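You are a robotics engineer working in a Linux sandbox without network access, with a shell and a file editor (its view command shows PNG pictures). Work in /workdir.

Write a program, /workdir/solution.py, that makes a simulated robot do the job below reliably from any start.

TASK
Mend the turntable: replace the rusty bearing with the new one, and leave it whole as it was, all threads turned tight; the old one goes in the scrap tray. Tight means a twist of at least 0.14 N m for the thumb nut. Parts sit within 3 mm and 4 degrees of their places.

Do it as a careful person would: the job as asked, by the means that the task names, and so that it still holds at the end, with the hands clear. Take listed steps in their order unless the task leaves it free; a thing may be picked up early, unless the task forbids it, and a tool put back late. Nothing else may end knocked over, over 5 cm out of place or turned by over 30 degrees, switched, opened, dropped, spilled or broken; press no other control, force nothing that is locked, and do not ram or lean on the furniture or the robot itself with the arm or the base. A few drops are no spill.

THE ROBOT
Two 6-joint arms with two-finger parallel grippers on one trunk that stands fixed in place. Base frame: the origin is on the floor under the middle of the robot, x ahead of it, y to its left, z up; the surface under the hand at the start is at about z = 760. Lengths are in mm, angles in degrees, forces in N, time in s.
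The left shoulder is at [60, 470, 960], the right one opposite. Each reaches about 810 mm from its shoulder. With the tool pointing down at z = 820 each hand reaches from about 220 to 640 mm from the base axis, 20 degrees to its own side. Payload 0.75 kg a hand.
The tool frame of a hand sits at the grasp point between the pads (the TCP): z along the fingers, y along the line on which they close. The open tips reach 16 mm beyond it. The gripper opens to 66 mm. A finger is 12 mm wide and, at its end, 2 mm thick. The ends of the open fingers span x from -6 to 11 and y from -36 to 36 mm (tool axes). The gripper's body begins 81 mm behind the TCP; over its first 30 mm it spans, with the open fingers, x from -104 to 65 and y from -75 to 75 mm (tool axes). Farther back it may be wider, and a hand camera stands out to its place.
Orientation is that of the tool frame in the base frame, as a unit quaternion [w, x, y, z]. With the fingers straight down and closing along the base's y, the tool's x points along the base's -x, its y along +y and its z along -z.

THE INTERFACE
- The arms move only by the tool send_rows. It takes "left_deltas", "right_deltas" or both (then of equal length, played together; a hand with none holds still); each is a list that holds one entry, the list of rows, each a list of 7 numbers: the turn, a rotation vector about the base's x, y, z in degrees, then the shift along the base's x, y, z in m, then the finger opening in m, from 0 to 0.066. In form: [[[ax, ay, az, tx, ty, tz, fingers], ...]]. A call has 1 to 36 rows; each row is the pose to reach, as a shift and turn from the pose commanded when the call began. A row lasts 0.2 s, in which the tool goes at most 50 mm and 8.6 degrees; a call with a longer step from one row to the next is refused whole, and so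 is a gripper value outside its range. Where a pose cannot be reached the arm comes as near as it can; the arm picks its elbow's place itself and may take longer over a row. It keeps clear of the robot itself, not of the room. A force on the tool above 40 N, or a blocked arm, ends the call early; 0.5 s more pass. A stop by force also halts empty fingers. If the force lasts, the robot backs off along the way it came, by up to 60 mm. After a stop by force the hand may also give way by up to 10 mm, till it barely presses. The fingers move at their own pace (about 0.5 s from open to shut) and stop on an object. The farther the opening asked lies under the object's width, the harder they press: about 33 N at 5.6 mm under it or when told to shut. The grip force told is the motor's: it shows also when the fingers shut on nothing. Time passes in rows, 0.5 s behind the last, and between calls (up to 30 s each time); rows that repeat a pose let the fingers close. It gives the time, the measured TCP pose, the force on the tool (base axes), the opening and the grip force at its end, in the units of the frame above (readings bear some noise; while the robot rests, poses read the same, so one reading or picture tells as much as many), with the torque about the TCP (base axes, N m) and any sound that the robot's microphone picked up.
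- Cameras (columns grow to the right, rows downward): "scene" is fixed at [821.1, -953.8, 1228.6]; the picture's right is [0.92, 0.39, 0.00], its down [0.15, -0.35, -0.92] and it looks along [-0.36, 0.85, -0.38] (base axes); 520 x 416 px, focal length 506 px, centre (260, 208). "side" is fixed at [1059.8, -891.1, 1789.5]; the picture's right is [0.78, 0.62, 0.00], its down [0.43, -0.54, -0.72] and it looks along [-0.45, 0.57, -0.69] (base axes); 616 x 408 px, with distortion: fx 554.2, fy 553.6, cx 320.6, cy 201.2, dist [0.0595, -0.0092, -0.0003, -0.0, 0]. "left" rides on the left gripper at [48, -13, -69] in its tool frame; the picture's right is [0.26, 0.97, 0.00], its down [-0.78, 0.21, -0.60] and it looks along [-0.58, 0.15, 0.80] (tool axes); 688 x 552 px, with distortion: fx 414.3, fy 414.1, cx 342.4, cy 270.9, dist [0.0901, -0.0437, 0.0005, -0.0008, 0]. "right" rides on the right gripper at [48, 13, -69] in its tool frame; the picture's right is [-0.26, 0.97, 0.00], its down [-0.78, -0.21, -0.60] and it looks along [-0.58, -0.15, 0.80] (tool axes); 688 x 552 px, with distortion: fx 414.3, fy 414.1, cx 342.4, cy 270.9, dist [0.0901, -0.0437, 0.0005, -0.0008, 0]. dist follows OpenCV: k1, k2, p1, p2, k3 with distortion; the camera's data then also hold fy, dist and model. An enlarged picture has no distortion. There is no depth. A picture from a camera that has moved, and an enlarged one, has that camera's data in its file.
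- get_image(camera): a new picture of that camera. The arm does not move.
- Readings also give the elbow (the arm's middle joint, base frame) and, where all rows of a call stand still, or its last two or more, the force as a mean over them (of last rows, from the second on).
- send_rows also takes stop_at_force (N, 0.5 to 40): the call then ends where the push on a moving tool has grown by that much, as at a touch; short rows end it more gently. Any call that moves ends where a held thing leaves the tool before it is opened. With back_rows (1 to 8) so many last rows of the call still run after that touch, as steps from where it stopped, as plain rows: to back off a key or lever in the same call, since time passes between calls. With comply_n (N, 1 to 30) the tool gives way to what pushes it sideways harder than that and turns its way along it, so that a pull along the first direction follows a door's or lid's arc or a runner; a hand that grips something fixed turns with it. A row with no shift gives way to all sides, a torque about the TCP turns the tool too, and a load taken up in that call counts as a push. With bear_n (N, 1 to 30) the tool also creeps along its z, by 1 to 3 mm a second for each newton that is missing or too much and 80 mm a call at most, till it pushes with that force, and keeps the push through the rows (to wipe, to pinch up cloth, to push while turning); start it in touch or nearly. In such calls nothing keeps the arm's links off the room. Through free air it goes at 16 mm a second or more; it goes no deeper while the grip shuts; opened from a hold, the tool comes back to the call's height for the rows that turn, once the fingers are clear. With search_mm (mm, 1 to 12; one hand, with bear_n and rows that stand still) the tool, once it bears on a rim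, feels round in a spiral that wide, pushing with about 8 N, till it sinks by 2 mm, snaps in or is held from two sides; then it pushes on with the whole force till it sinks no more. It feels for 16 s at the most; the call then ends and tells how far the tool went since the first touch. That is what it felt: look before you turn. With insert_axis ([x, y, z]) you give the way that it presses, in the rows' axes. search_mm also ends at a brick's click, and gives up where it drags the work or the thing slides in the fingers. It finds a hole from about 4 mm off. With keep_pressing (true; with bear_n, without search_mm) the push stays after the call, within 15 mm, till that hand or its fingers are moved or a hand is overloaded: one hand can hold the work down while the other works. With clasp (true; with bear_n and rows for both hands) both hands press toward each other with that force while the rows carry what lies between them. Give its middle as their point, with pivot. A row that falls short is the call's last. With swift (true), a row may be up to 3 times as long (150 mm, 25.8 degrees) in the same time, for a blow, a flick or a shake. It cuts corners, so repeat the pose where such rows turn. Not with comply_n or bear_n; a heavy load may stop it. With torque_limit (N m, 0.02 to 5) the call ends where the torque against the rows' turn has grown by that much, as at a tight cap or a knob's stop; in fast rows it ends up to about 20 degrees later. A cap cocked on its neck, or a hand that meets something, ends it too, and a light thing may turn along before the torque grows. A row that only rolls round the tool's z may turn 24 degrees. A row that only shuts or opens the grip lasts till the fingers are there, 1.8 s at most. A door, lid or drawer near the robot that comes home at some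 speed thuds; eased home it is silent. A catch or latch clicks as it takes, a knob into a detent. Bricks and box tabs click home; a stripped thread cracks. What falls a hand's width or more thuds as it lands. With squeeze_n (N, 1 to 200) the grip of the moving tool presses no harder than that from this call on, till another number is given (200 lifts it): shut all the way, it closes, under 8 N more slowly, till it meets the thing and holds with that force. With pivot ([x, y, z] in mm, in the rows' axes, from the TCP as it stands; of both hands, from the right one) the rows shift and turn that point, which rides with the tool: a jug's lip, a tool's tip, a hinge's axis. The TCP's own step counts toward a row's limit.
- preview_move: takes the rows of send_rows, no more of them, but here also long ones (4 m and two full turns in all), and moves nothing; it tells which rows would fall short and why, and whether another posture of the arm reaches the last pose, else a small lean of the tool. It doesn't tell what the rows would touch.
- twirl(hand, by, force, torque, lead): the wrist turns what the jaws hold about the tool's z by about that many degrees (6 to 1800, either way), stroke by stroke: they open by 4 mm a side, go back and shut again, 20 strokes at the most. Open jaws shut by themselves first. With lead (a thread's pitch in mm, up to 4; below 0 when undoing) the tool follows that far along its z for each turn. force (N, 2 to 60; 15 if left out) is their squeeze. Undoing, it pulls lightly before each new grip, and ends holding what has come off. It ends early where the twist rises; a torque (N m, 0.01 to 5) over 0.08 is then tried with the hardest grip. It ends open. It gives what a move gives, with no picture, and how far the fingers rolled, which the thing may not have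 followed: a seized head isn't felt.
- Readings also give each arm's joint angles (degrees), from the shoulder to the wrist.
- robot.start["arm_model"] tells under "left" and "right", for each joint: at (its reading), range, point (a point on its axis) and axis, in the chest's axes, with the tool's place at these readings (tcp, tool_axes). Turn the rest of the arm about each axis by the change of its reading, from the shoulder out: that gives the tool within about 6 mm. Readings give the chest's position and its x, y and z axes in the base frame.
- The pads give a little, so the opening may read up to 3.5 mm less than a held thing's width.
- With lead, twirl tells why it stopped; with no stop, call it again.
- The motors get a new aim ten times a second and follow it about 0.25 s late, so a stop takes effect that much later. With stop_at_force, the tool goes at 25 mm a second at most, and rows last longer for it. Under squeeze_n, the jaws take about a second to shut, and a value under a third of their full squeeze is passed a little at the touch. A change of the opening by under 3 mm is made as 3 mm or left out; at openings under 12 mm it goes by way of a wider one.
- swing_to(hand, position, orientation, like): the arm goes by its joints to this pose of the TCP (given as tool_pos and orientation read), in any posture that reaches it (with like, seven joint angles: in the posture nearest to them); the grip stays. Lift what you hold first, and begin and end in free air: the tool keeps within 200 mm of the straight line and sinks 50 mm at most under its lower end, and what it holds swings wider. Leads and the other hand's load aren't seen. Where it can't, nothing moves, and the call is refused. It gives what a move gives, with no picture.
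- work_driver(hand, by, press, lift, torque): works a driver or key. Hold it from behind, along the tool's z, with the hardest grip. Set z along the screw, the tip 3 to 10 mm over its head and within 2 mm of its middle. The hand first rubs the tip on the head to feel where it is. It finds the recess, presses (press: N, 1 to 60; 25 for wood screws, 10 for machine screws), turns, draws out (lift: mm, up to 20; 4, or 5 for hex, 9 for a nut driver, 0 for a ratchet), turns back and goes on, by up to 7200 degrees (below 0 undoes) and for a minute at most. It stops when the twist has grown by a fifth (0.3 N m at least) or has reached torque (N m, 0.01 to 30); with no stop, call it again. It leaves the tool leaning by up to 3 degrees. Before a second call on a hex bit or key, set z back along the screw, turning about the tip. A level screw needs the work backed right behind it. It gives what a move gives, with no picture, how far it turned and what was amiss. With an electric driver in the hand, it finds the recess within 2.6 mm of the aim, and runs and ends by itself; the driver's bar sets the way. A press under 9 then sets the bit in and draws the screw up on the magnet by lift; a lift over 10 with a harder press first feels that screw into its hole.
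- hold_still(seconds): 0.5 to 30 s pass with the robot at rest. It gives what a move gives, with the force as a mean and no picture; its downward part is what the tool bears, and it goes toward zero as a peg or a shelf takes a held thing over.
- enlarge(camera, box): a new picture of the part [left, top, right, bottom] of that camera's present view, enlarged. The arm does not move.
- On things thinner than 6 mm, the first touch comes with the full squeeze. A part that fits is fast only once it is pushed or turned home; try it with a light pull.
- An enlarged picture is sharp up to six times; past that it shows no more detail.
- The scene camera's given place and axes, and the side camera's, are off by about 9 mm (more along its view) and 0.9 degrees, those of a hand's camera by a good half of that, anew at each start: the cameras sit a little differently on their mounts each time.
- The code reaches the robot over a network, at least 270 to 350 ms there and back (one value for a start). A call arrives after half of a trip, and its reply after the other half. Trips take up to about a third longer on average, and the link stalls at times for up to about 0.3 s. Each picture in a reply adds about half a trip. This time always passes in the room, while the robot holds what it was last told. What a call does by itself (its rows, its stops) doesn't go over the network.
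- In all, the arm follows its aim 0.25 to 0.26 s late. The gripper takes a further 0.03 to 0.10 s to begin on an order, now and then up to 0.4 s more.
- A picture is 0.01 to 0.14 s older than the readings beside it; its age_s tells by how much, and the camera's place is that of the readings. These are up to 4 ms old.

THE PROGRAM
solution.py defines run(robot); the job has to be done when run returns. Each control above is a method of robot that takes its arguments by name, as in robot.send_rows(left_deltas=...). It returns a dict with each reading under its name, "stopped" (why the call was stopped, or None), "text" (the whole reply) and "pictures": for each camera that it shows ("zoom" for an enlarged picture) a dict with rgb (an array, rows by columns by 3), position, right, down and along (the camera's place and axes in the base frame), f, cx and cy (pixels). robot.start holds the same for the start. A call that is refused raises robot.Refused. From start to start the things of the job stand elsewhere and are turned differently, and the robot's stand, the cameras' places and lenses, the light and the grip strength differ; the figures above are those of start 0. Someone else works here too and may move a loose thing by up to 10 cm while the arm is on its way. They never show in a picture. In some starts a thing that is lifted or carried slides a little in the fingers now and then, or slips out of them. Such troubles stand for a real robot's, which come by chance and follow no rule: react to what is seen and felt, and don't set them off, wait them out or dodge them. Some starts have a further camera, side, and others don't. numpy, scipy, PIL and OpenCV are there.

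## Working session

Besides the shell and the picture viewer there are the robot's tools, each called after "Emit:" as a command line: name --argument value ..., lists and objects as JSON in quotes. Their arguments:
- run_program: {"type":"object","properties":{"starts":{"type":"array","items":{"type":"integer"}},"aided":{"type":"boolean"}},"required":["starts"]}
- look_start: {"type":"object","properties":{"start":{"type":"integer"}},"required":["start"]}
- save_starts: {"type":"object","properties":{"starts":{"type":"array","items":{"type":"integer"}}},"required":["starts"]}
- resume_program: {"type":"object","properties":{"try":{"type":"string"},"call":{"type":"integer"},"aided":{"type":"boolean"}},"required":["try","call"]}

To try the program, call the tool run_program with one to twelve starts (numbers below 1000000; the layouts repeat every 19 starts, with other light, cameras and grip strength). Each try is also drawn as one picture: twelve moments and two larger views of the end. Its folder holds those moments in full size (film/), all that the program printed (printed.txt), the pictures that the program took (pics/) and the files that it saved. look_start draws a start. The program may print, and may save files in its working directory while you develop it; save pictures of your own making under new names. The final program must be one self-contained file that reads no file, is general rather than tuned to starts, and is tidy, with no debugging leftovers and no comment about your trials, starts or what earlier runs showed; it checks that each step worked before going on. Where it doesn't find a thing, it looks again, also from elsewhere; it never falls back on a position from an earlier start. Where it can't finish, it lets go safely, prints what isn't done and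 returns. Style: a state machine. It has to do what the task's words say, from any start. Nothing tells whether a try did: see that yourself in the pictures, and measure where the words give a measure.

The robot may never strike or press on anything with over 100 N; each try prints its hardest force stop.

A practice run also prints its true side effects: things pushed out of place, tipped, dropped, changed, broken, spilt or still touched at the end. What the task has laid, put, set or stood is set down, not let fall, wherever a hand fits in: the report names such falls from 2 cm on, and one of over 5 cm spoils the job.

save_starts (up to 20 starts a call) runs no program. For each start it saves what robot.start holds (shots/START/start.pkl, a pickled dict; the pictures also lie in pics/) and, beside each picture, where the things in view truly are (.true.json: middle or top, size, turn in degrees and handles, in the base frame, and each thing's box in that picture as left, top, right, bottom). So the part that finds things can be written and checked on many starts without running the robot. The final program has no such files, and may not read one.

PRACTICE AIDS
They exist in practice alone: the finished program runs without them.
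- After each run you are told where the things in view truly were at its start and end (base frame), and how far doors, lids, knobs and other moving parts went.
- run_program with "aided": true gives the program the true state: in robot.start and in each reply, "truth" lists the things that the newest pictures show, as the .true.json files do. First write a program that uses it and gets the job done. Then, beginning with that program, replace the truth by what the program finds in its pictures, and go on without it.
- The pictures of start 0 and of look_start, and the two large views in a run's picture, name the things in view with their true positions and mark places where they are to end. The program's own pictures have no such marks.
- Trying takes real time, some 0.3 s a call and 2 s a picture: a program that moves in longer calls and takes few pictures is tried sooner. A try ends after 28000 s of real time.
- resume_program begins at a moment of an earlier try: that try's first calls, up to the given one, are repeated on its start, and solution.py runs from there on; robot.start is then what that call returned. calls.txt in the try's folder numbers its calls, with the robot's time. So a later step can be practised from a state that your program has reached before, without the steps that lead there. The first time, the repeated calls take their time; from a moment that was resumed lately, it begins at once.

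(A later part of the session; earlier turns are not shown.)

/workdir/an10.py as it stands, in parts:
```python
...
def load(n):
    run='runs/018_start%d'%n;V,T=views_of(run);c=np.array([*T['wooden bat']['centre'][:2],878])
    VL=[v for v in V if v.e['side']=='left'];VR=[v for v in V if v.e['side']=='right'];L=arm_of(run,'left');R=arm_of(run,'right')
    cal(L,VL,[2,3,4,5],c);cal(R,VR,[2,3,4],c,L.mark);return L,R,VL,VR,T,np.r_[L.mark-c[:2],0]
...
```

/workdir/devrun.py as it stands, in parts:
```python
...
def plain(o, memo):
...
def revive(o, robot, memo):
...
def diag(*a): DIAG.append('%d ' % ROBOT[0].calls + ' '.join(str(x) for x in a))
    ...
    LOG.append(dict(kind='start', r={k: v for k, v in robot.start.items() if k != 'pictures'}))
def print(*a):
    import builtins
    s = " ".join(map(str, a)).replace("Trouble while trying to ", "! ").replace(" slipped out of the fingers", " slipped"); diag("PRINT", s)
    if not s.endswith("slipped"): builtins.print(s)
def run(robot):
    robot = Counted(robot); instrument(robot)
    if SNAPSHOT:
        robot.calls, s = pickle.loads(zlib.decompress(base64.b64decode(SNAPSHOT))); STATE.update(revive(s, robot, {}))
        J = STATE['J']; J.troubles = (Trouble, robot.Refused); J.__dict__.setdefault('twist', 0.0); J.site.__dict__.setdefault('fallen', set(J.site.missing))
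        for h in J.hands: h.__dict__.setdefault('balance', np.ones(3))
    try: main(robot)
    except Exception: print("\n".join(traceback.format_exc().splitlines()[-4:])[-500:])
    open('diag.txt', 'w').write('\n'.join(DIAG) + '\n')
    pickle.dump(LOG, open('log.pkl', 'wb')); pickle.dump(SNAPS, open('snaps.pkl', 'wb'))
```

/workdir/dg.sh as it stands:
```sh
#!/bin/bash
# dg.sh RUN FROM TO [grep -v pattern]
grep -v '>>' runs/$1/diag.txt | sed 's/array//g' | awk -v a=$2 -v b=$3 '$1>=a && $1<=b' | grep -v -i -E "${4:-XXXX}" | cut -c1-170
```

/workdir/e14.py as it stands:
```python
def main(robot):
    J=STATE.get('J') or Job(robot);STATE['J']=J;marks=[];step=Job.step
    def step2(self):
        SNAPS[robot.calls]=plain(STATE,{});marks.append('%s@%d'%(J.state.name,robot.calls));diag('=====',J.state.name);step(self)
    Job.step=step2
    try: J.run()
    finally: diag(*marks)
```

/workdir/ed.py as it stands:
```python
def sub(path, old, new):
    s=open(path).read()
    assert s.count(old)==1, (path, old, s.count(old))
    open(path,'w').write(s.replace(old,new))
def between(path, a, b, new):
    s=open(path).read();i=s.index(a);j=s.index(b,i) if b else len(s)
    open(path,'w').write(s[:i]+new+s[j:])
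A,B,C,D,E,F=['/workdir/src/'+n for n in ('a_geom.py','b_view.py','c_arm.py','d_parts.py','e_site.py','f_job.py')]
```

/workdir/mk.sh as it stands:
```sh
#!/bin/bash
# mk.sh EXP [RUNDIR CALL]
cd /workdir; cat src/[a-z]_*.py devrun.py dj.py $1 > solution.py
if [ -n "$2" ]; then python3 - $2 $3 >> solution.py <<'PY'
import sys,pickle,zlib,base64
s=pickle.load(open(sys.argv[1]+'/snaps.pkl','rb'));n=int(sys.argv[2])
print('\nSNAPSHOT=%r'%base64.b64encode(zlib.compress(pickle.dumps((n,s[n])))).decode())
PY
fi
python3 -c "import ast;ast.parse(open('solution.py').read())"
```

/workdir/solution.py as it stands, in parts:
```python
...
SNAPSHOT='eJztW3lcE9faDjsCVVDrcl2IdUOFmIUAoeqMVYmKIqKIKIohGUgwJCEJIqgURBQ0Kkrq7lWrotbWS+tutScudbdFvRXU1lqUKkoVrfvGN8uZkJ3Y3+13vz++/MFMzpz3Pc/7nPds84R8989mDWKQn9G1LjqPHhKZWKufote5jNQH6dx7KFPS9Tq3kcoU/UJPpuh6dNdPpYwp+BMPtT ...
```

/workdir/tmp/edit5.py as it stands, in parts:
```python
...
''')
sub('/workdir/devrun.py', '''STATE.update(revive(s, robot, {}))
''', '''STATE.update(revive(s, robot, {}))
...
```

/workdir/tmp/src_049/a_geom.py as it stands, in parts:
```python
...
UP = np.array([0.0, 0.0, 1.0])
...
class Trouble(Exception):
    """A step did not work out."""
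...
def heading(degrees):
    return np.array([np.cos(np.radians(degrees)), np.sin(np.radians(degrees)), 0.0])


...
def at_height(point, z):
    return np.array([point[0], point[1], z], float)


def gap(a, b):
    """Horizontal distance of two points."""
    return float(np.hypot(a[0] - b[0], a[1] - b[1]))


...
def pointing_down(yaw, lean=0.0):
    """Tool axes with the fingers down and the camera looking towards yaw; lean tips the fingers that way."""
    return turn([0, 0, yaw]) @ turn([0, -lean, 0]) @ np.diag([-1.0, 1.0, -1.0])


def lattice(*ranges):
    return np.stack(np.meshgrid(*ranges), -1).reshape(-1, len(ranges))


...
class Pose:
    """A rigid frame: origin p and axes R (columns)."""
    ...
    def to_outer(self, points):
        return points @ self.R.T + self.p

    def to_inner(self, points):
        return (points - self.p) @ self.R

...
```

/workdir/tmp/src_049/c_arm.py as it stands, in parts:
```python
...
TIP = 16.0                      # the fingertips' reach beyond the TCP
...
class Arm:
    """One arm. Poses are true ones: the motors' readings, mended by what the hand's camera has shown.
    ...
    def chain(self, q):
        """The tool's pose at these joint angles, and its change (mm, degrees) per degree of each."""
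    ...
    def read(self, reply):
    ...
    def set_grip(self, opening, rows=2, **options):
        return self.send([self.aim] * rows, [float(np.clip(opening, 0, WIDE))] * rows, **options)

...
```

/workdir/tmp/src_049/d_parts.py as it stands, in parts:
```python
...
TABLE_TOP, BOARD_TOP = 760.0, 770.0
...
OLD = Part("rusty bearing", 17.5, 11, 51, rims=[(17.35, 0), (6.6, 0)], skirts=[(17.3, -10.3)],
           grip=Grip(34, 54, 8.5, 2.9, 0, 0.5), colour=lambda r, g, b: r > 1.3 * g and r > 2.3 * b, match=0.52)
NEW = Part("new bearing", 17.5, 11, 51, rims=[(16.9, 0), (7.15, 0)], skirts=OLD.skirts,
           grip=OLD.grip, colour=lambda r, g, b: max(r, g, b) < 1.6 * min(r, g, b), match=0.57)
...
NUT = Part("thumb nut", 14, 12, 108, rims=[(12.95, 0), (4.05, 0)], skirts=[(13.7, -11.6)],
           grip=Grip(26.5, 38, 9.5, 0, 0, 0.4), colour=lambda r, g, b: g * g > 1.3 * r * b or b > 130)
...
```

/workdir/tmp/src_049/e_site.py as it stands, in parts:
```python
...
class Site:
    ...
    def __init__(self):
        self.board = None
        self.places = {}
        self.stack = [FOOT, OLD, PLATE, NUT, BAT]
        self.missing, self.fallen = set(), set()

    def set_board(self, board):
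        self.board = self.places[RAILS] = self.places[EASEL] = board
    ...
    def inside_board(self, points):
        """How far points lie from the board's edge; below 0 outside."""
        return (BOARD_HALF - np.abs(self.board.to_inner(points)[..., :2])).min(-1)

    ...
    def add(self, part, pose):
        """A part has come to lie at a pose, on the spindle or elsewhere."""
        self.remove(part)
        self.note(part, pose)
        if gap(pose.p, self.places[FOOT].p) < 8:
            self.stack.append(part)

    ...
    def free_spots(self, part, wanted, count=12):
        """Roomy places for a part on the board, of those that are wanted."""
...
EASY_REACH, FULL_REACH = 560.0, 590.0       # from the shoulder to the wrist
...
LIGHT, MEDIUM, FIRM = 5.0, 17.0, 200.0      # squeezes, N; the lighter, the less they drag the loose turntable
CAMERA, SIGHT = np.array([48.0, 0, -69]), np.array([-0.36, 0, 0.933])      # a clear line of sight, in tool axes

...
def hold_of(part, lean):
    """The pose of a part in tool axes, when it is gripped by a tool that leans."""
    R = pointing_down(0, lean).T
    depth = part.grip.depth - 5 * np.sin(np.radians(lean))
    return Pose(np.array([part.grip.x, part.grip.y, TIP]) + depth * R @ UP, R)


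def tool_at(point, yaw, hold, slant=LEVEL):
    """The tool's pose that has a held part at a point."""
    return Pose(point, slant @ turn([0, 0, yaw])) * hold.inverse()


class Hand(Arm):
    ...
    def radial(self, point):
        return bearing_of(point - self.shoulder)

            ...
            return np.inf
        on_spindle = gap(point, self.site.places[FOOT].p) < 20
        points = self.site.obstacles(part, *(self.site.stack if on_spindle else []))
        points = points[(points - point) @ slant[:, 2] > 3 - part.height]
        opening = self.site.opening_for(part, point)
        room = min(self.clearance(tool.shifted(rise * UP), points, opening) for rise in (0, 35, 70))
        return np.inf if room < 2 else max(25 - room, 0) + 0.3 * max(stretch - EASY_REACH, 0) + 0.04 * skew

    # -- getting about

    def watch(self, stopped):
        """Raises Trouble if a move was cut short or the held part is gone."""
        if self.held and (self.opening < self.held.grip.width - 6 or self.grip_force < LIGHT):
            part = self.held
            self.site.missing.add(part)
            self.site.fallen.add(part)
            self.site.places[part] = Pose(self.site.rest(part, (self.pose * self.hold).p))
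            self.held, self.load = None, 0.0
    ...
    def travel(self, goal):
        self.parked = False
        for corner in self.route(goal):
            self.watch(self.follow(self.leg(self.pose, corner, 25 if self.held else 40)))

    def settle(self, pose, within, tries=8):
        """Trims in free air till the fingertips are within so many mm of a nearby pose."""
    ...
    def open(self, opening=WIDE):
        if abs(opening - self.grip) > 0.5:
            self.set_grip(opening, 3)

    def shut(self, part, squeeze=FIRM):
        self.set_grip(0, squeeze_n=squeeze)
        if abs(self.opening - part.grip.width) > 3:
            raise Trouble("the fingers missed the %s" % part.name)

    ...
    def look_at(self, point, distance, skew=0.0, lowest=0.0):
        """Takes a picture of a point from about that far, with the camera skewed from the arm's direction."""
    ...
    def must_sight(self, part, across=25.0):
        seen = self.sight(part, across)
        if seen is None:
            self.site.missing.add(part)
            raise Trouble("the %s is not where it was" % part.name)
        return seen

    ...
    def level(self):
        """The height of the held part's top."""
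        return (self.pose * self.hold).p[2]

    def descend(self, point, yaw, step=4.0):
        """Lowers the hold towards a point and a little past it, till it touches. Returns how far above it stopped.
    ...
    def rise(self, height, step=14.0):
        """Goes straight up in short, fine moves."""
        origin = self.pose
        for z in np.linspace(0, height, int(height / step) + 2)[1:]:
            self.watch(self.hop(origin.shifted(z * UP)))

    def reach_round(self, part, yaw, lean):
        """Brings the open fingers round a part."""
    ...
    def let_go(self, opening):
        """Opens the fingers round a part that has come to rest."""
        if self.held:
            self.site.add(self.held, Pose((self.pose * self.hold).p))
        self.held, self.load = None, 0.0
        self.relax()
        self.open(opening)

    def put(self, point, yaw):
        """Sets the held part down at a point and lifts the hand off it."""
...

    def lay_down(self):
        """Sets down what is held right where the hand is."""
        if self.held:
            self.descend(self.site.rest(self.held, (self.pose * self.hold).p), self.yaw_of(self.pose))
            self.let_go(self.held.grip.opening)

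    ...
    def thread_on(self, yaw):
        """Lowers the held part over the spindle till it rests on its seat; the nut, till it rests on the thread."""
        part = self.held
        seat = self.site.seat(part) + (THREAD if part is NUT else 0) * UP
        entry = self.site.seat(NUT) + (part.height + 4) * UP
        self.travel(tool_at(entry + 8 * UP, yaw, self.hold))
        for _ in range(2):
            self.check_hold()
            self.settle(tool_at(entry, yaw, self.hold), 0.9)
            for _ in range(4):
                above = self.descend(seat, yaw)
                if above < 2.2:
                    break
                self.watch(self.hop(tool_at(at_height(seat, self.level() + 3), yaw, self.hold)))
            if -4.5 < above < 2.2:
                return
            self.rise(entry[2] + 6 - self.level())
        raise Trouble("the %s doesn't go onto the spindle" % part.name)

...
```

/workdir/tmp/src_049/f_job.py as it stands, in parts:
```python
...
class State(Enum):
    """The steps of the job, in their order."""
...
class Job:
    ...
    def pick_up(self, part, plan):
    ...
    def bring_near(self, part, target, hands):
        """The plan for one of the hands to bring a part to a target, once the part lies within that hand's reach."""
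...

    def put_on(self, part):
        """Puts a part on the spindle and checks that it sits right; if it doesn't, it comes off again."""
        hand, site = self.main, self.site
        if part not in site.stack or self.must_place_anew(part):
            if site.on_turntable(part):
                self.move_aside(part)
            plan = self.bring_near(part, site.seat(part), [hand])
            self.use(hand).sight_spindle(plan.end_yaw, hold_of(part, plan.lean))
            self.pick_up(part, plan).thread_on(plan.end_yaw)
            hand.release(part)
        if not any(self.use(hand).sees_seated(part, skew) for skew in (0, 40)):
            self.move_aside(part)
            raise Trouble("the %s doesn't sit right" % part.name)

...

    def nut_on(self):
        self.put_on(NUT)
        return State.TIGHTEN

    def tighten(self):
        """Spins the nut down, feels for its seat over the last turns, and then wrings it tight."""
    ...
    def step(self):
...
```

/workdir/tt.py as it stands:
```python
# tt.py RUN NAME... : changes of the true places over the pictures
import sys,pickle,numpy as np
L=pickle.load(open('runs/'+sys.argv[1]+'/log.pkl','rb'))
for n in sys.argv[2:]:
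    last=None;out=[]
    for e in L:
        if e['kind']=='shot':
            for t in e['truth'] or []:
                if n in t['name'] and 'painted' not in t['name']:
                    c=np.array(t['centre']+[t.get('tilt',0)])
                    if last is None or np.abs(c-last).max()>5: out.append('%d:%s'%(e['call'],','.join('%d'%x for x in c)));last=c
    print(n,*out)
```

```bash
cd /workdir && cat > /tmp/p2.py <<'EOF'
from ed import *
sub(E,'''        self.missing, self.fallen = set(), set()
''','''        self.missing, self.fallen = set(), set()
        self.nut_upside_down = False
''')
sub(E,'''CAMERA, SIGHT =''','''TIPPING = np.linspace(-32, 44, 4)           # the tool's leans on its way as it tips a part over
CAMERA, SIGHT =''')
sub(E,'depth = part.grip.depth - 5 * np.sin(np.radians(lean))','depth = part.grip.depth - 5 * np.sin(np.radians(abs(lean)))')
sub(E,'''    # -- getting about
''','''    def tipping_effort(self, part, point, yaw):
        """How awkward it is to turn a part over at a point. The leaning hand had best stay over the board."""
        holds = [hold_of(part, lean) for lean in TIPPING]
        corners = [tool_at(point, yaw, hold).to_outer(lattice([-104, 65], [-40, 40], [-81])) for hold in holds]
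        overhang = max(-self.site.inside_board(np.vstack(corners)).min(), 0)
        return max(self.effort(part, point, yaw, hold) for hold in holds) + 0.3 * overhang

    # -- getting about
''')
sub(E,'''    def lay_down(self):
''','''    def turn_over(self, part, yaw):
        """Turns a small part upside down: tips it onto its edge, takes a new grip and tips it once more."""
        self.reach_round(part, yaw, TIPPING[0])
        base = self.site.places[part].p - part.height * UP
        self.site.missing.add(part)
        cos, sin, _ = heading(TIPPING[-1] - TIPPING[0])
        for wide, high in ((part.radius, part.height / 2), (part.height / 2, part.radius)):
            first, last = [Pose([2.9, 0, TIP - high / 4], pointing_down(0, lean).T) for lean in TIPPING[[0, -1]]]
            self.travel(tool_at(base + (high + 3) * UP, yaw, first))
            self.settle(tool_at(base + high * UP, yaw, first), 1.0)
            self.shut(part)
            self.rise(20)
            self.hold, rest = last, base + (wide * sin + high * cos) * UP
            self.travel(tool_at(rest + 14 * UP, yaw, last))
            self.settle(tool_at(rest + 7 * UP, yaw, last), 1.5)
            self.descend(rest, yaw)
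            base = at_height((self.pose * last).p, base[2]) - (high + wide * cos - high * sin) * heading(yaw)
            self.let_go(part.grip.opening)
            self.site.places[part] = Pose(base + part.height * UP)
            self.rise(30)
        self.look_at(self.site.places[part].p, 150)
        self.must_sight(part)

    def lay_down(self):
''')
sub(E,'''            if -4.5 < above < 2.2:
                return
            self.rise(entry[2] + 6 - self.level())
''','''            if -4 < above < 2.2:
                return
            self.rise(entry[2] + 6 - self.level())
        if part is NUT and above < 0:
            self.site.nut_upside_down = True
            raise Trouble("the %s slides past the thread, so it must be upside down" % part.name)
''')
sub(F,'''    def put_on(self, part):
''','''    def turn_over(self, part):
        """Carries a small part to where the hand has room to lean, and turns it upside down there."""
        hand = self.main
        spots = self.site.free_spots(part, lambda spot: gap(spot, hand.shoulder) < EASY_REACH, 40)
        effort, spot, yaw = min(((hand.tipping_effort(part, spot, yaw), spot, yaw)
                                 for spot in spots for yaw in range(-180, 180, 15)), key=lambda option: option[0])
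        if effort == np.inf:
            raise Trouble("there is no room to turn the %s over" % part.name)
        plan = self.bring_near(part, spot, [hand])
        self.pick_up(part, plan).put(spot, plan.end_yaw)
        hand.turn_over(part, yaw)

    def put_on(self, part):
''')
sub(F,'''    def nut_on(self):
''','''    def nut_on(self):
        if self.site.nut_upside_down:
            self.turn_over(NUT)
            self.site.nut_upside_down = False
''')
sub('/workdir/devrun.py',"J.site.__dict__.setdefault('fallen', set(J.site.missing))","J.site.__dict__.setdefault('fallen', set(J.site.missing)); J.site.__dict__.setdefault('nut_upside_down', False)")
EOF
PYTHONPATH=. python3 /tmp/p2.py && cat > an26.py <<'EOF'
# offline: where would the nut be turned over, for each logged NUT_ON snapshot
import sys,time
from dev import *
src=open('devrun.py').read();exec(src[:src.index('def print(')])
class Rb: Refused=Exception
for run in sys.argv[1:]:
    sn=pickle.load(open(run+'/snaps.pkl','rb'))
    for c in sorted(sn):
        J=revive(sn[c],Rb,{})['J']
        if J.state is State.NUT_ON: break
    else: continue
    h=J.main;t=time.time();spots=J.site.free_spots(NUT,lambda s:gap(s,h.shoulder)<EASY_REACH,40)
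    o=sorted(((h.tipping_effort(NUT,s,y),s,y) for s in spots for y in range(-180,180,15)),key=lambda o:o[0])
    e,s,y=o[0];print(run[5:],len(spots),'effort %.0f'%e,J.site.board.to_inner(s)[:2].round(),y,'radial %.0f'%h.radial(s),'n',sum(x[0]<np.inf for x in o),'%.1fs'%(time.time()-t))
EOF
python3 an26.py runs/047_* runs/036_* 2>&1 | tail -30
```

```text
047_start101 33 effort 22 [-110.   20.] -90 radial -59 n 19 2.6s
047_start103 37 effort 14 [-110.   -0.] -90 radial -60 n 16 2.8s
047_start104 39 effort 29 [-110.  260.] -105 radial -29 n 10 3.0s
047_start92 40 effort 32 [-110.  250.] -105 radial -18 n 11 3.0s
047_start93 19 effort 41 [-110.  270.] -120 radial -21 n 2 1.5s
047_start94 40 effort 22 [-110.  200.] -75 radial -24 n 15 2.9s
047_start95 40 effort 25 [-100.  210.] -90 radial -25 n 28 2.6s
047_start96 40 effort 32 [-100.  220.] -90 radial -24 n 8 2.8s
047_start97 35 effort 31 [-110.  240.] -105 radial -31 n 8 2.7s
047_start98 33 effort 30 [-110.  250.] -105 radial -44 n 4 2.6s
047_start99 40 effort 18 [-0. 70.] -15 radial -42 n 14 3.1s
036_start43 40 effort 27 [-100.  210.] -90 radial -44 n 10 3.1s
036_start48 40 effort 19 [-110.  220.] -90 radial -28 n 14 3.1s
036_start53 40 effort 38 [-100.  270.] -105 radial -27 n 4 3.0s
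036_start60 33 effort 29 [-110.  250.] -105 radial -45 n 8 2.5s
036_start61 40 effort 17 [-0. 70.] -15 radial -42 n 20 3.5s
036_start62 40 effort 27 [-110.  210.] -90 radial -46 n 11 3.3s
036_start63 32 effort 24 [-110.   10.] -90 radial -59 n 16 2.6s
036_start64 39 effort 24 [-110.  230.] -90 radial -33 n 10 3.0s
036_start66 40 effort 28 [-110.  260.] -105 radial -29 n 9 3.1s
036_start67 40 effort 26 [-110.  230.] -90 radial -26 n 9 3.1s
036_start68 39 effort 30 [-110.  240.] -105 radial -46 n 11 3.0s
036_start69 40 effort 11 [-110.   20.] -90 radial -62 n 23 3.0s
```

```bash
cd /workdir && ./mk.sh e14.py runs/048_start102 485
```

```text
(no output)
```

Emit:
resume_program --try "048_start102" --call 485 --aided true

```text
start 102: the program ran to its end; ended at 980 s after 182 calls; force stops 0; side effects: none; picture: runs/050_start102/film.png
truly, at the start (base frame, mm): turntable foot middle [372.0, 39.0, 824.0], turned -84.0 degrees; new bearing middle [494.0, -50.0, 776.0], turned -99.0 degrees; turntable plate middle [372.0, 39.0, 843.0], turned -84.0 degrees; wooden bat middle [372.0, 39.0, 867.0], turned -84.0 degrees; thumb nut middle [372.0, 39.0, 872.0], turned -84.0 degrees; rusty bearing middle [372.0, 39.0, 816.0], turned -84.0 degrees; whirler scrap top [476.0, -158.0, 774.0], turned -90.0 degrees; scrap tray middle [476.0, -158.0, 783.0], turned -90.0 degrees; repair board middle [418.0, 68.0, 778.0], turned -90.0 degrees; phone middle [659.0, 283.0, 765.0], turned -126.0 degrees; painted plate middle [699.0, -18.0, 771.0], turned -90.0 degrees; turntable leaflet middle [385.0, -535.0, 893.0], turned -87.0 degrees
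truly, at the end (base frame, mm): turntable foot middle [372.0, 39.0, 824.0], turned -84.0 degrees; new bearing middle [372.0, 38.0, 816.0], turned -131.0 degrees; turntable plate middle [372.0, 38.0, 843.0], turned -92.0 degrees; wooden bat middle [373.0, 38.0, 867.0], turned -85.0 degrees; thumb nut middle [372.0, 39.0, 872.0], turned -150.0 degrees; rusty bearing middle [477.0, -157.0, 780.0], turned -67.0 degrees; whirler scrap top [477.0, -157.0, 774.0], turned -90.0 degrees; turntable leaflet middle [385.0, -535.0, 893.0], turned -87.0 degrees
The turntable is mended, with a twist of 0.24 N m on its thumb nut.
```

```bash
cd /workdir; python3 tt.py 050_start102 nut | cut -c1-400; ./dg.sh 050_start102 499 530 'fits' | cut -c1-150; grep -E "nut height|wring|roll \(\) .*(torque|stopped)|STOP" runs/050_start102/diag.txt | cut -c1-120 | tr '\n' ';'; echo; ./dg.sh 048_start102 502 517 'fits' | cut -c1-150
```

```text
nut 487:306,307,776,180 498:307,307,789,180 506:351,115,776,0 522:352,115,790,0 526:372,38,898,0 536:372,39,879,0 602:372,39,873,0
500 STOP stopped in row 13 (left hand): the held thing left the tool; the commanded pose is now the measured one
500 PRINT ! put the thumb nut back: the thumb nut slipped
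500 ===== NUT_ON
503   HOP left [381.57  50.07 913.85] err [ 0.27 -0.51 -0.38 -0.12 -0.09 -0.01] Fz -7.1
505  travel left [ 363.14   96.08 1060.91] yaw -67 err [ 0.22 -0.4   0.11 -0.26 -0.24 -0.02]
507  travel left [349.99 132.3  875.57] yaw -49 err [-0.42  0.18  0.27 -0.   -0.04 -0.18]
510  travel left [380.37  49.98 920.26] yaw -60 err [-0.2   0.46 -0.19  0.02  0.09 -0.02]
511 sight left plate [381.7   47.33 865.05] ax [ 0.03 -0.03] d [8.7  8.33 0.05] true (([373.,  39., 865.]), 0)
513  travel left [352.1  151.2  875.05] yaw -75 err [ 0.09 -1.06  2.41  0.12 -0.16 -0.11]
514 sight left thumb nut [359.22 123.84 781.29] ax [-0.12 -0.26] d [ 8.22  8.84 -0.71] true (([351., 115., 782.]), 0)
515  travel left [358.08 128.1  812.05] yaw -75 err [-0.52  1.23  1.64 -0.15 -0.03 -0.2 ]
516 sight left thumb nut [359.24 124.04 781.78] ax [-0.09  0.24] d [ 8.24  9.04 -0.22] true (([351., 115., 782.]), 0)
517   hop left [358.1  128.3  802.54] err [-0.48 -0.03  1.03 -0.18 -0.12 -0.05] Fz 4.9
518   HOP left [358.1  128.3  793.79] err [-0.58  0.08  0.54  0.01  0.02 -0.17] Fz 5.5
519   HOP left [358.1  128.3  789.04] err [ 0.03 -0.1   0.6  -0.04 -0.06  0.03] Fz 5.2
521   HOP left [358.1  128.31 802.1 ] err [ 0.78 -0.48  0.62  0.01 -0.17 -0.1 ] Fz -9.4
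522 hold thumb nut [-1.73  0.1   8.36] ax [-15.33  -0.22] world ax [-0.52  0.6 ] d [ 8.33  8.38 -0.28] true (([352., 115., 796.]), 0) w 26.3
522 took thumb nut left e26 lean 16 yaw -75 to [382.58  46.16 878.  ] -60
525  travel left [379.68  50.68 909.59] yaw -60 err [ 0.66 -0.76  0.85 -0.1  -0.16 -0.12]
526 hold thumb nut [-1.64  0.11  8.23] ax [-15.41  -0.3 ] world ax [-0.18  0.14] d [10.72  8.2  -0.97] true (([372.,  38., 904.]), 0) w 26.3
527   hop left [379.74  50.58 901.49] err [ 0.05  0.33  1.25 -0.03 -0.24 -0.05] Fz 4.3
528   HOP left [379.74  50.58 898.75] err [-1.3  -0.17  0.37 -0.1   0.12 -0.11] Fz 5.4
529   HOP left [379.79  50.59 894.74] err [-0.15  0.44 -0.21 -0.1   0.1  -0.25] Fz 3.9
530   HOP left [379.79  50.57 890.75] err [ 0.46  0.35  0.78 -0.13  0.15 -0.14] Fz 9.3
500 STOP stopped in row 13 (left hand): the held thing left the tool; the commanded pose is now the measured one;551 nut height 6.78;561 nut height 5.61;568 nut height 4.66;577 nut height 3.54;587 nut height 2.25;595 nut height 1.35;602 nut height 0.21;606 STOP stopped in row 27 (left hand): the torque grew by the amount asked; the commanded pose is now the measured one;606   roll () J6 -70.7 lead -0.09 M [-0.02  0.06 -0.14] Fz 0.8 stopped in row 27 (left hand): the torque grew by the amo;615 wring 0.24;
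502 hold thumb nut [0.34 0.02 6.37] ax [ 0.64 -0.32] world ax [-0.35  0.37] d [11.06  7.09 -1.33] true (([372.,  39., 902.]), 180) w 26.8
503   hop left [383.05  45.88 900.37] err [-0.3   0.46 -0.89  0.08 -0.12  0.2 ] Fz 1.6
504   HOP left [383.05  45.88 895.48] err [-0.09  0.09  0.31  0.06 -0.03  0.25] Fz 4.6
505   HOP left [383.06  45.88 891.46] err [ 0.02  0.44  1.62 -0.02  0.16  0.29] Fz 3.9
506   HOP left [383.06  45.86 887.4 ] err [-0.3   0.58  0.16  0.04  0.21  0.28] Fz 4.2
507   HOP left [383.07  45.84 883.4 ] err [0.05 0.37 0.45 0.08 0.24 0.3 ] Fz 8.0
507 descend left -7.520554895694659
508   HOP left [383.12  46.21 895.11] err [ 0.03 -0.21 -0.44 -0.02 -0.01 -0.02] Fz -7.5
509   HOP left [383.12  46.21 906.37] err [-0.03 -0.19 -0.73 -0.09 -0.05 -0.04] Fz -7.2
510 hold thumb nut [0.32 0.03 6.41] ax [ 0.7  -0.52] world ax [-0.07  0.03] d [10.14  6.88 -1.04] true (([373.,  39., 901.]), 179) w 26.8
511   hop left [383.05  45.9  900.41] err [-0.29 -0.    0.86 -0.18 -0.1   0.19] Fz 4.3
512   HOP left [383.05  45.9  897.26] err [-0.7   0.7  -1.01  0.26  0.24  0.2 ] Fz -0.3
513   HOP left [383.08  45.87 893.3 ] err [-0.2   0.56 -1.3   0.08 -0.03  0.19] Fz 3.6
514   HOP left [383.09  45.85 889.35] err [-0.07  0.33  0.29 -0.05 -0.13  0.19] Fz 3.6
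515   HOP left [383.09  45.84 885.34] err [ 0.05  0.21  0.76 -0.05 -0.13  0.19] Fz 5.4
515 descend left -5.3059252045645735
516   HOP left [383.14  46.05 896.25] err [-0.15 -0.31 -0.78  0.    0.02 -0.04] Fz -8.0
517   HOP left [383.14  46.05 906.41] err [-0.14 -0.16 -1.   -0.04 -0.02 -0.05] Fz -7.7
517 PRINT ! put the thumb nut back: the thumb nut doesn't go onto the spindle
517 ===== NUT_ON
```

```bash
cd /workdir && ./mk.sh e14.py runs/048_start102 517
```

```text
(no output)
```

Emit:
resume_program --try "048_start102" --call 517 --aided true

```text
start 102: the program ran to its end; ended at 1167 s after 295 calls; force stops 0; side effects: none; picture: runs/051_start102/film.png
truly, at the start (base frame, mm): turntable foot middle [372.0, 39.0, 824.0], turned -84.0 degrees; new bearing middle [494.0, -50.0, 776.0], turned -99.0 degrees; turntable plate middle [372.0, 39.0, 843.0], turned -84.0 degrees; wooden bat middle [372.0, 39.0, 867.0], turned -84.0 degrees; thumb nut middle [372.0, 39.0, 872.0], turned -84.0 degrees; rusty bearing middle [372.0, 39.0, 816.0], turned -84.0 degrees; whirler scrap top [476.0, -158.0, 774.0], turned -90.0 degrees; scrap tray middle [476.0, -158.0, 783.0], turned -90.0 degrees; repair board middle [418.0, 68.0, 778.0], turned -90.0 degrees; phone middle [659.0, 283.0, 765.0], turned -126.0 degrees; painted plate middle [699.0, -18.0, 771.0], turned -90.0 degrees; turntable leaflet middle [385.0, -535.0, 893.0], turned -87.0 degrees
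truly, at the end (base frame, mm): turntable foot middle [372.0, 39.0, 824.0], turned -84.0 degrees; new bearing middle [372.0, 39.0, 816.0], turned -131.0 degrees; turntable plate middle [372.0, 39.0, 843.0], turned -91.0 degrees; wooden bat middle [372.0, 39.0, 867.0], turned -85.0 degrees; thumb nut middle [372.0, 39.0, 872.0], turned 173.0 degrees; rusty bearing middle [477.0, -156.0, 780.0], turned -67.0 degrees; whirler scrap top [477.0, -157.0, 774.0], turned -90.0 degrees; turntable leaflet middle [385.0, -535.0, 893.0], turned -87.0 degrees
! put the thumb nut back: the thumb nut slides past the thread, so it must be upside down
The turntable is mended, with a twist of 0.25 N m on its thumb nut.
```

```bash
cd /workdir
python3 tt.py 051_start102 nut | cut -c1-400; tail -1 runs/051_start102/diag.txt; awk '/must be upside/{f=1} f' runs/051_start102/diag.txt | grep -v -E '>>|fits' | sed 's/array//g' | sed -n '20,80p' | cut -c1-130
```

```text
nut 522:307,307,807,179 532:308,306,776,180 547:308,305,790,179 550:373,37,897,179 570:307,307,807,179 580:306,307,776,180 591:307,306,790,180 593:307,306,806,180 603:307,305,776,180 647:309,304,776,0 663:310,303,790,0 666:374,39,895,0 676:372,39,879,0 743:372,39,873,0
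812 NUT_ON@517 NUT_ON@565 TIGHTEN@680 BAT_ON@763 CHECK@803
586   hop left [309.48 314.8  802.92] err [-0.18  0.09 -0.35  0.06  0.06  0.05] Fz 4.1
587   HOP left [309.48 314.8  794.17] err [-0.1  -0.27  0.12 -0.11 -0.1   0.03] Fz 5.6
588   HOP left [309.48 314.8  789.42] err [-0.42 -0.44 -0.14 -0.1   0.13  0.1 ] Fz 5.2
590   HOP left [309.55 314.35 802.27] err [ 1.38 -0.94  0.46 -0.17 -0.18 -0.  ] Fz -10.2
591 hold thumb nut [ 0.38 -0.    6.31] ax [0.38 0.08] world ax [-0.52  0.43] d [3.94 7.42 0.53] true (([307., 306., 796.]), 180) w
591 took thumb nut left e0 lean 0 yaw -30 to [310.02 314.58 782.  ] -30
592  travel left [310.38 314.37 818.31] yaw -30 err [ 1.02 -0.69  0.07 -0.16 -0.41 -0.09]
593 hold thumb nut [ 0.41 -0.01  6.24] ax [0.4  0.06] world ax [-0.42  0.22] d [ 4.24  7.68 -0.15] true (([307., 306., 813.]), 180
594  travel left [310.42 314.36 800.23] yaw -30 err [ 0.62 -0.24  0.84 -0.15 -0.31  0.08]
595   hop left [310.42 314.36 795.23] err [ 0.27 -0.22  0.41 -0.1  -0.13  0.06] Fz 4.3
596   HOP left [310.42 314.36 791.64] err [ 0.83 -0.83  0.85 -0.21 -0.19  0.04] Fz 4.8
597   HOP left [310.39 314.39 787.6 ] err [ 0.82 -0.34  1.57 -0.18 -0.12  0.13] Fz 11.9
598   HOP left [310.35 314.4  783.54] err [ 1.26 -0.71  4.88 -0.33 -0.37  0.02] Fz 22.7
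598 descend left 0.18253872486161526
601   HOP left [312.   313.   800.09] err [ 0.95 -0.62 -0.05 -0.23 -0.37 -0.  ] Fz -9.2
602   HOP left [312.   313.   811.84] err [ 1.53 -0.71  0.22 -0.15 -0.35  0.02] Fz -8.1
603 sight left thumb nut [310.88 312.7  783.09] ax [0.07 0.14] d [3.88 7.7  1.09] true (([307., 305., 782.]), 180)
604  travel left [310.88 256.53 866.13] yaw -90 err [ 0.4  -0.5  -1.25 -0.5  -0.09  0.27]
605 sight left thumb nut [311.78 312.02 781.1 ] ax [-0.71  0.17] d [ 4.78  7.02 -0.9 ] true (([307., 305., 782.]), 180)
606  travel left [311.78 303.54 811.32] yaw -90 err [-0.87 -1.98  0.72 -0.39  0.03  0.02]
607 sight left thumb nut [310.33 312.09 786.84] ax [-2.9  -1.08] d [3.33 7.09 4.84] true (([307., 305., 782.]), 180)
608   hop left [310.33 303.61 807.06] err [-0.28  0.09 -1.03  0.03  0.09  0.15] Fz 4.3
609   HOP left [310.33 303.61 798.31] err [ 0.16 -0.    0.28 -0.04  0.05 -0.04] Fz 5.3
610   HOP left [310.33 303.61 793.56] err [-0.66  0.24 -1.01  0.04  0.27  0.05] Fz 4.6
611  travel left [310.33 301.95 794.6 ] yaw -90 err [ 1.48 -0.65 -1.44 -0.27 -0.06  0.12]
612   hop left [310.33 301.95 791.6 ] err [-0.18 -0.31  0.42 -0.24  0.03 -0.24] Fz 4.3
614   HOP left [309.74 301.99 801.23] err [-1.2  -0.46 -2.83 -0.12  0.34  0.04] Fz -8.8
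615   HOP left [309.74 301.99 811.23] err [ 0.35 -0.9  -1.85 -0.17  0.17 -0.15] Fz -8.7
618  travel left [310.33 320.08 816.32] yaw -90 err [ 0.68  0.82 -0.12  0.37 -0.29  0.07]
619   hop left [310.33 320.08 809.32] err [ 0.24  0.73 -0.38  0.34 -0.08  0.16] Fz 5.5
620   HOP left [310.33 320.08 804.89] err [ 0.92  0.65 -0.32  0.34 -0.06 -0.02] Fz 5.6
621   HOP left [310.33 320.08 800.89] err [ 0.25 -0.23  0.44  0.02 -0.44 -0.24] Fz 5.0
622   HOP left [310.33 320.08 796.89] err [ 0.41 -0.18  2.01 -0.2  -0.57 -0.21] Fz 14.9
622 descend left -3.3880934263049767
625   HOP left [311.01 320.12 808.72] err [ 1.19  1.28 -0.39  0.5  -0.08  0.23] Fz -9.2
626   HOP left [311.01 320.12 818.72] err [ 1.62  0.79  0.17  0.5  -0.25  0.22] Fz -9.6
627   HOP left [311.01 320.12 828.72] err [ 1.2   1.04  0.37  0.56 -0.39  0.16] Fz -9.5
629  travel left [310.84 306.35 800.91] yaw -90 err [ 0.12 -0.76  0.42 -0.12  0.13 -0.23]
630   hop left [310.84 306.35 797.91] err [-0.94  0.08 -0.13 -0.    0.36 -0.25] Fz 4.7
632   HOP left [311.21 306.33 807.39] err [-0.57  0.49 -2.56  0.11 -0.01  0.28] Fz -8.2
633   HOP left [311.21 306.33 817.39] err [-0.11 -0.83 -2.18 -0.24  0.11 -0.11] Fz -8.6
636  travel left [310.84 322.03 809.06] yaw -90 err [-0.12  0.93  0.47  0.31 -0.13 -0.45]
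637   hop left [310.84 322.03 802.06] err [ 0.3   0.93  0.02  0.3  -0.22  0.14] Fz 4.4
638   HOP left [310.84 322.03 798.04] err [ 1.    0.81  0.15  0.32 -0.05  0.13] Fz 5.0
639   HOP left [310.84 322.03 794.04] err [ 0.26  0.39 -0.56  0.13 -0.02 -0.03] Fz 5.6
640   HOP left [310.84 322.03 790.04] err [-0.18 -0.12 -0.3  -0.02 -0.17 -0.27] Fz 5.2
640 descend left -5.310576628652143
643   HOP left [311.09 322.13 799.33] err [ 1.5   0.62 -0.43  0.2  -0.18  0.1 ] Fz -9.2
644   HOP left [311.09 322.13 809.33] err [ 1.51  0.74 -0.54  0.3  -0.27  0.24] Fz -9.9
645   HOP left [311.09 322.13 819.33] err [ 1.87  0.85  0.34  0.33 -0.43  0.2 ] Fz -8.9
646  travel left [305.54 320.29 857.79] yaw -31 err [ 0.55  0.14 -0.39 -0.1  -0.37 -0.22]
648 sight left thumb nut [313.07 311.14 782.01] ax [0.38 0.28] d [4.07 7.14 0.01] true (([309., 304., 782.]), 0)
650  travel left [382.83  45.88 919.5 ] yaw -45 err [-1.03  0.56 -0.01 -0.03  0.04  0.03]
651 sight left plate [382.94  45.77 865.  ] ax [ 0.   -0.01] d [9.94 6.77 0.  ] true (([373.,  39., 865.]), 0)
653  travel left [313.07 311.14 878.51] yaw -30 err [ 1.37 -1.03  0.63 -0.01 -0.19 -0.31]
654 sight left thumb nut [313.25 310.68 781.17] ax [-0.14 -0.  ] d [ 4.25  6.68 -0.83] true (([309., 304., 782.]), 0)
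655  travel left [313.25 310.68 811.17] yaw -30 err [ 0.24  0.25  1.28 -0.09  0.18 -0.01]
656 sight left thumb nut [312.93 311.4  783.06] ax [-0. -0.] d [3.93 7.4  1.06] true (([309., 304., 782.]), 0)
657   hop left [312.93 311.4  803.06] err [ 0.98 -0.18  1.01  0.19 -0.09 -0.06] Fz 6.0
658   hop left [312.93 311.4  803.06] err [ 0.07 -0.38 -0.02  0.02 -0.01  0.18] Fz 0.8
659   HOP left [312.93 311.4  794.31] err [ 0.1  -0.18  0.1  -0.13 -0.14  0.25] Fz 5.7
```

```bash
cd /workdir && cat > /tmp/p3.py <<'EOF'
from ed import *
sub(E,"base = self.site.places[part].p - part.height * UP","base = at_height(self.site.places[part].p, BOARD_TOP)")
sub(E,"base = at_height((self.pose * last).p, base[2])","base = at_height((self.pose * last).p, BOARD_TOP)")
EOF
PYTHONPATH=. python3 /tmp/p3.py; cat > e24.py <<'EOF'
# whole job; the nut is turned over once it is off; small parts are dropped twice in each state, early in the carry
import random
def main(robot):
    J=STATE.get('J') or Job(robot);STATE['J']=J;marks=[];step=Job.step;rng=random.Random(str(robot.start['left_tool_pos'])+'SEED');left={};count={};flipped=[]
    def step2(self):
        SNAPS[robot.calls]=plain(STATE,{});marks.append('%s@%d'%(J.state.name,robot.calls));diag('=====',J.state.name);step(self)
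    Job.step=step2
    plate_on=Job.plate_on
    def plate_on2(self):
        r=plate_on(self)
        if not flipped and not SNAPSHOT and FLIP: flipped.append(1);self.turn_over(NUT)
        return r
    Job.plate_on=plate_on2
    send=Arm.send
    def send2(self,aims,grips=None,**o):
        part=self.held
        if part in(NUT,OLD,NEW) and grips is None and not o and not SNAPSHOT and count.get(J.state,0)<2 and J.state is not State.PLATE_ON:
            k=left.setdefault(J.state,rng.randrange(6 if J.state.name.endswith('OFF') else 16));left[J.state]-=len(aims)
            if 0<=k<len(aims):
                del left[J.state];count[J.state]=count.get(J.state,0)+1
                z=(self.chain(aims[k]+self.offsets)[0]*self.hold).p;more=aims[k+1:k+3] or [aims[k]]
                send(self,aims[:k+1]+more,[0]*k+[min(part.grip.width+7,66)]*(1+len(more)));self.set_grip(self.grip,1);self.set_grip(0)
                diag('DROP',part.name,z);return 'dropped'
        return send(self,aims,grips,**o)
    Arm.send=send2
    try: J.run()
    finally: diag(*marks)
FLIP=True
EOF
./mk.sh e24.py
```

```text
(no output)
```

Emit:
run_program --starts '[105]' --aided true

```text
start 105: the program ran to its end; ended at 1202 s after 867 calls; force stops 0; side effects: whirler bearing was dropped, not set down; whirler nut was dropped, not set down; whirler plate was dropped, not set down; picture: runs/052_start105/film.png
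truly, at the start (base frame, mm): turntable foot middle [374.0, 111.0, 824.0], turned -118.0 degrees; new bearing middle [341.0, -71.0, 776.0], turned 42.0 degrees; turntable plate middle [374.0, 111.0, 843.0], turned -118.0 degrees; wooden bat middle [374.0, 111.0, 867.0], turned -118.0 degrees; thumb nut middle [374.0, 111.0, 872.0], turned -118.0 degrees; rusty bearing middle [374.0, 111.0, 816.0], turned -118.0 degrees; whirler scrap top [473.0, -86.0, 774.0], turned -89.0 degrees; scrap tray middle [473.0, -86.0, 783.0], turned -89.0 degrees; repair board middle [409.0, 138.0, 778.0], turned -89.0 degrees; turntable leaflet middle [394.0, -446.0, 893.0], turned -89.0 degrees
truly, at the end (base frame, mm): turntable foot middle [374.0, 110.0, 824.0], turned -118.0 degrees; new bearing middle [374.0, 109.0, 816.0], turned 43.0 degrees; turntable plate middle [374.0, 110.0, 843.0], turned -138.0 degrees; wooden bat middle [375.0, 109.0, 867.0], turned -118.0 degrees; thumb nut middle [374.0, 110.0, 872.0], turned -71.0 degrees; rusty bearing middle [470.0, -88.0, 780.0], turned -8.0 degrees; whirler scrap top [473.0, -86.0, 774.0], turned -89.0 degrees; turntable leaflet middle [394.0, -446.0, 893.0], turned -89.0 degrees; repair board middle [409.0, 138.0, 778.0], turned -89.0 degrees
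! take the thumb nut off: the thumb nut is not where it was
! put the plate back: the left arm was stopped: stopped in row 1 (left hand): the held thing left the tool; the commanded pose is now the measured one
The turntable is mended, with a twist of 0.27 N m on its thumb nut.
```

```bash
cd /workdir; grep -E "PRINT|DROP|STOP" runs/052_start105/diag.txt | cut -c1-150; tail -1 runs/052_start105/diag.txt; python3 tt.py 052_start105 nut "turntable plate" rusty new | cut -c1-900
```

```text
55 PRINT ! take the bat off: the wooden bat slipped
193 DROP thumb nut [405.58 121.23 904.07]
193 PRINT ! take the thumb nut off: the thumb nut slipped
205 PRINT ! take the thumb nut off: the thumb nut is not where it was
233 DROP thumb nut [509.96 212.08 810.3 ]
233 PRINT ! take the thumb nut off: the thumb nut slipped
307 PRINT ! put the rusty bearing in the scrap tray: the rusty bearing slipped
341 DROP rusty bearing [368.49  89.18 934.02]
341 PRINT ! put the rusty bearing in the scrap tray: the rusty bearing slipped
369 DROP rusty bearing [324.86  31.45 904.03]
369 PRINT ! put the rusty bearing in the scrap tray: the rusty bearing slipped
423 DROP new bearing [330.04 -91.76 909.16]
423 PRINT ! fit the new bearing: the new bearing slipped
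453 DROP new bearing [328.96 -89.08 940.61]
453 PRINT ! fit the new bearing: the new bearing slipped
527 STOP stopped in row 5 (left hand): the held thing left the tool; the commanded pose is now the measured one
527 PRINT ! put the plate back: the plate slipped
639 STOP stopped in row 1 (left hand): the held thing left the tool; the commanded pose is now the measured one
639 PRINT ! put the plate back: the left arm was stopped: stopped in row 1 (left hand): the held thing left the tool; the commanded pose is now the me
666 DROP thumb nut [344.87 184.09 890.19]
666 PRINT ! put the thumb nut back: the thumb nut slipped
693 DROP thumb nut [362.13 116.12 908.69]
693 PRINT ! put the thumb nut back: the thumb nut slipped
805 STOP stopped in row 26 (left hand): the torque grew by the amount asked; the commanded pose is now the measured one
867 PRINT The turntable is mended, with a twist of 0.27 N m on its thumb nut.
867 SURVEY@0 BAT_OFF@44 BAT_OFF@55 UNSCREW@92 NUT_OFF@176 NUT_OFF@193 NUT_OFF@205 NUT_OFF@233 PLATE_OFF@263 OLD_OFF@293 OLD_OFF@307 OLD_OFF@341 OLD_OFF@369 NEW_ON@404 NEW_ON@423 NEW_ON@453 PLATE_ON@513 PLATE_ON@527 PLATE_ON@639 NUT_ON@649 NUT_ON@666 NUT_ON@693 TIGHTEN@735 BAT_ON@818 CHECK@857
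nut 7:374,111,872,0 148:374,111,878,0 188:374,110,893,0 198:461,164,776,0 205:505,238,776,0 215:510,247,776,0 230:511,246,789,0 238:512,245,776,0 251:513,245,790,0 253:514,219,806,0 263:515,219,776,0 589:516,219,788,0 593:290,347,805,0 603:291,346,776,0 644:297,384,776,180 662:297,384,789,180 672:341,229,776,180 689:342,229,790,180 699:354,178,780,16 715:354,177,795,17 719:373,110,897,1 731:374,110,879,0 802:374,110,873,0
turntable plate 7:374,111,843,0 279:374,110,912,0 283:304,259,821,0 293:303,257,792,0 526:305,255,806,0 532:341,230,792,0 547:342,230,806,1 551:373,110,911,0 574:374,110,843,0
rusty 7:374,111,816,0 304:374,110,828,0 315:374,110,816,0 332:374,110,829,0 338:374,108,895,0 346:374,111,816,0 360:374,111,829,0 366:375,109,896,1 375:311,29,776,180 390:312,30,790,180 393:469,-88,834,179 404:470,-87,780,180
new 7:341,-71,776,0 420:342,-72,792,1 429:341,-74,776,0 449:342,-74,790,0 459:341,-74,776,0 476:341,-75,790,0 480:373,111,895,1 507:374,110,816,0
```

```bash
cd /workdir
cp solution.py tmp/sol_052.py; printf 'def run(robot):\n    robot.hold_still(seconds=1)\n' > solution.py; grep -E "=====|descend|took|hold (new|pla|thu)" runs/052_start105/diag.txt | sed 's/array//g' | awk '$1>=404 && $1<=590' | cut -c1-150
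```

```text
404 ===== NEW_ON
420 hold new bearing [ 2.79 -0.13  8.91] ax [-16.82  -0.08] world ax [ 0.16 -0.22] d [-14.34 -13.15  -0.1 ] true (([342., -72., 797.]), 1) w 33.6
420 took new bearing left e12 lean 16 yaw -60 to [365.46  96.93 821.  ] -60
423 ===== NEW_ON
449 hold new bearing [ 0.76 -0.1   8.65] ax [-16.14   0.1 ] world ax [ 0.39 -0.33] d [-14.48 -12.32  -0.95] true (([342., -74., 796.]), 0) w 33.4
449 took new bearing left e13 lean 16 yaw -60 to [365.73  96.76 821.  ] -60
453 ===== NEW_ON
476 hold new bearing [ 0.85 -0.12  8.58] ax [-16.11   0.01] world ax [ 0.31 -0.2 ] d [-14.67 -12.42  -1.  ] true (([341., -75., 796.]), 0) w 33.4
476 took new bearing left e13 lean 16 yaw -60 to [365.54  96.72 821.  ] -60
480 hold new bearing [ 0.84 -0.12  8.53] ax [-16.15  -0.05] world ax [ 0.08 -0.07] d [ -8.46 -14.    -0.48] true (([373., 111., 901.]), 1) w 33.4
502 descend left -0.21652663232760005
513 ===== PLATE_ON
526 hold plate [ 3.13 -0.04  9.39] ax [ 0.08 -0.09] world ax [-0.18  0.09] d [ -4.59 -12.13  -0.07] true (([305., 255., 828.]), 0) w 40.3
526 took plate left e0 lean 0 yaw -45 to [365.23  96.85 865.  ] -45
527 ===== PLATE_ON
547 hold plate [ 3.46 -0.03  8.74] ax [0.14 0.02] world ax [-0.39  0.24] d [ -4.59 -13.58  -0.56] true (([342., 230., 828.]), 1) w 41.3
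547 took plate left e0 lean 0 yaw -45 to [366.11  96.34 865.  ] -45
551 hold plate [ 3.47 -0.02  8.76] ax [0.17 0.05] world ax [-0.17  0.34] d [ -7.59 -14.17  -0.75] true (([373., 110., 934.]), 0) w 41.3
569 descend left -0.37120322428927466
589 hold thumb nut [0.45 0.03 5.93] ax [ 0.02 -0.54] world ax [-0.49 -0.18] d [ -4.59 -17.48  -0.37] true (([516., 219., 794.]), 0) w 26.4
589 took thumb nut left e1 lean 0 yaw -45 to [289.51 335.63 782.  ] -30
```

Emit:
resume_program --try "052_start105" --call 580 --aided true

```text
start 105: the program ran to its end; ended at 781 s after 1 calls; force stops 0; side effects: none; picture: runs/053_start105/film.png
truly, at the start (base frame, mm): turntable foot middle [374.0, 111.0, 824.0], turned -118.0 degrees; new bearing middle [341.0, -71.0, 776.0], turned 42.0 degrees; turntable plate middle [374.0, 111.0, 843.0], turned -118.0 degrees; wooden bat middle [374.0, 111.0, 867.0], turned -118.0 degrees; thumb nut middle [374.0, 111.0, 872.0], turned -118.0 degrees; rusty bearing middle [374.0, 111.0, 816.0], turned -118.0 degrees; whirler scrap top [473.0, -86.0, 774.0], turned -89.0 degrees; scrap tray middle [473.0, -86.0, 783.0], turned -89.0 degrees; repair board middle [409.0, 138.0, 778.0], turned -89.0 degrees; turntable leaflet middle [394.0, -446.0, 893.0], turned -89.0 degrees
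truly, at the end (base frame, mm): turntable foot middle [374.0, 110.0, 824.0], turned -117.0 degrees; new bearing middle [374.0, 110.0, 816.0], turned 43.0 degrees; turntable plate middle [374.0, 110.0, 843.0], turned -140.0 degrees; wooden bat middle [453.0, 358.0, 806.0], turned -118.0 degrees; thumb nut middle [515.0, 219.0, 776.0], turned -120.0 degrees; rusty bearing middle [470.0, -87.0, 780.0], turned -8.0 degrees; whirler scrap top [473.0, -86.0, 774.0], turned -89.0 degrees; repair board middle [409.0, 138.0, 778.0], turned -89.0 degrees; phone middle [659.0, 383.0, 765.0], turned -126.0 degrees; painted plate middle [699.0, 83.0, 771.0], turned -90.0 degrees; palette middle [799.0, 242.0, 766.0], turned -52.0 degrees; scrap tray middle [473.0, -86.0, 783.0], turned -89.0 degrees; round brush middle [891.0, 177.0, 850.0], turned -110.0 degrees; flat brush middle [896.0, 174.0, 842.0], turned -105.0 degrees; turntable leaflet middle [394.0, -446.0, 893.0], turned -89.0 degrees; round brush middle [909.0, 155.0, 842.0], turned 140.0 degrees
```

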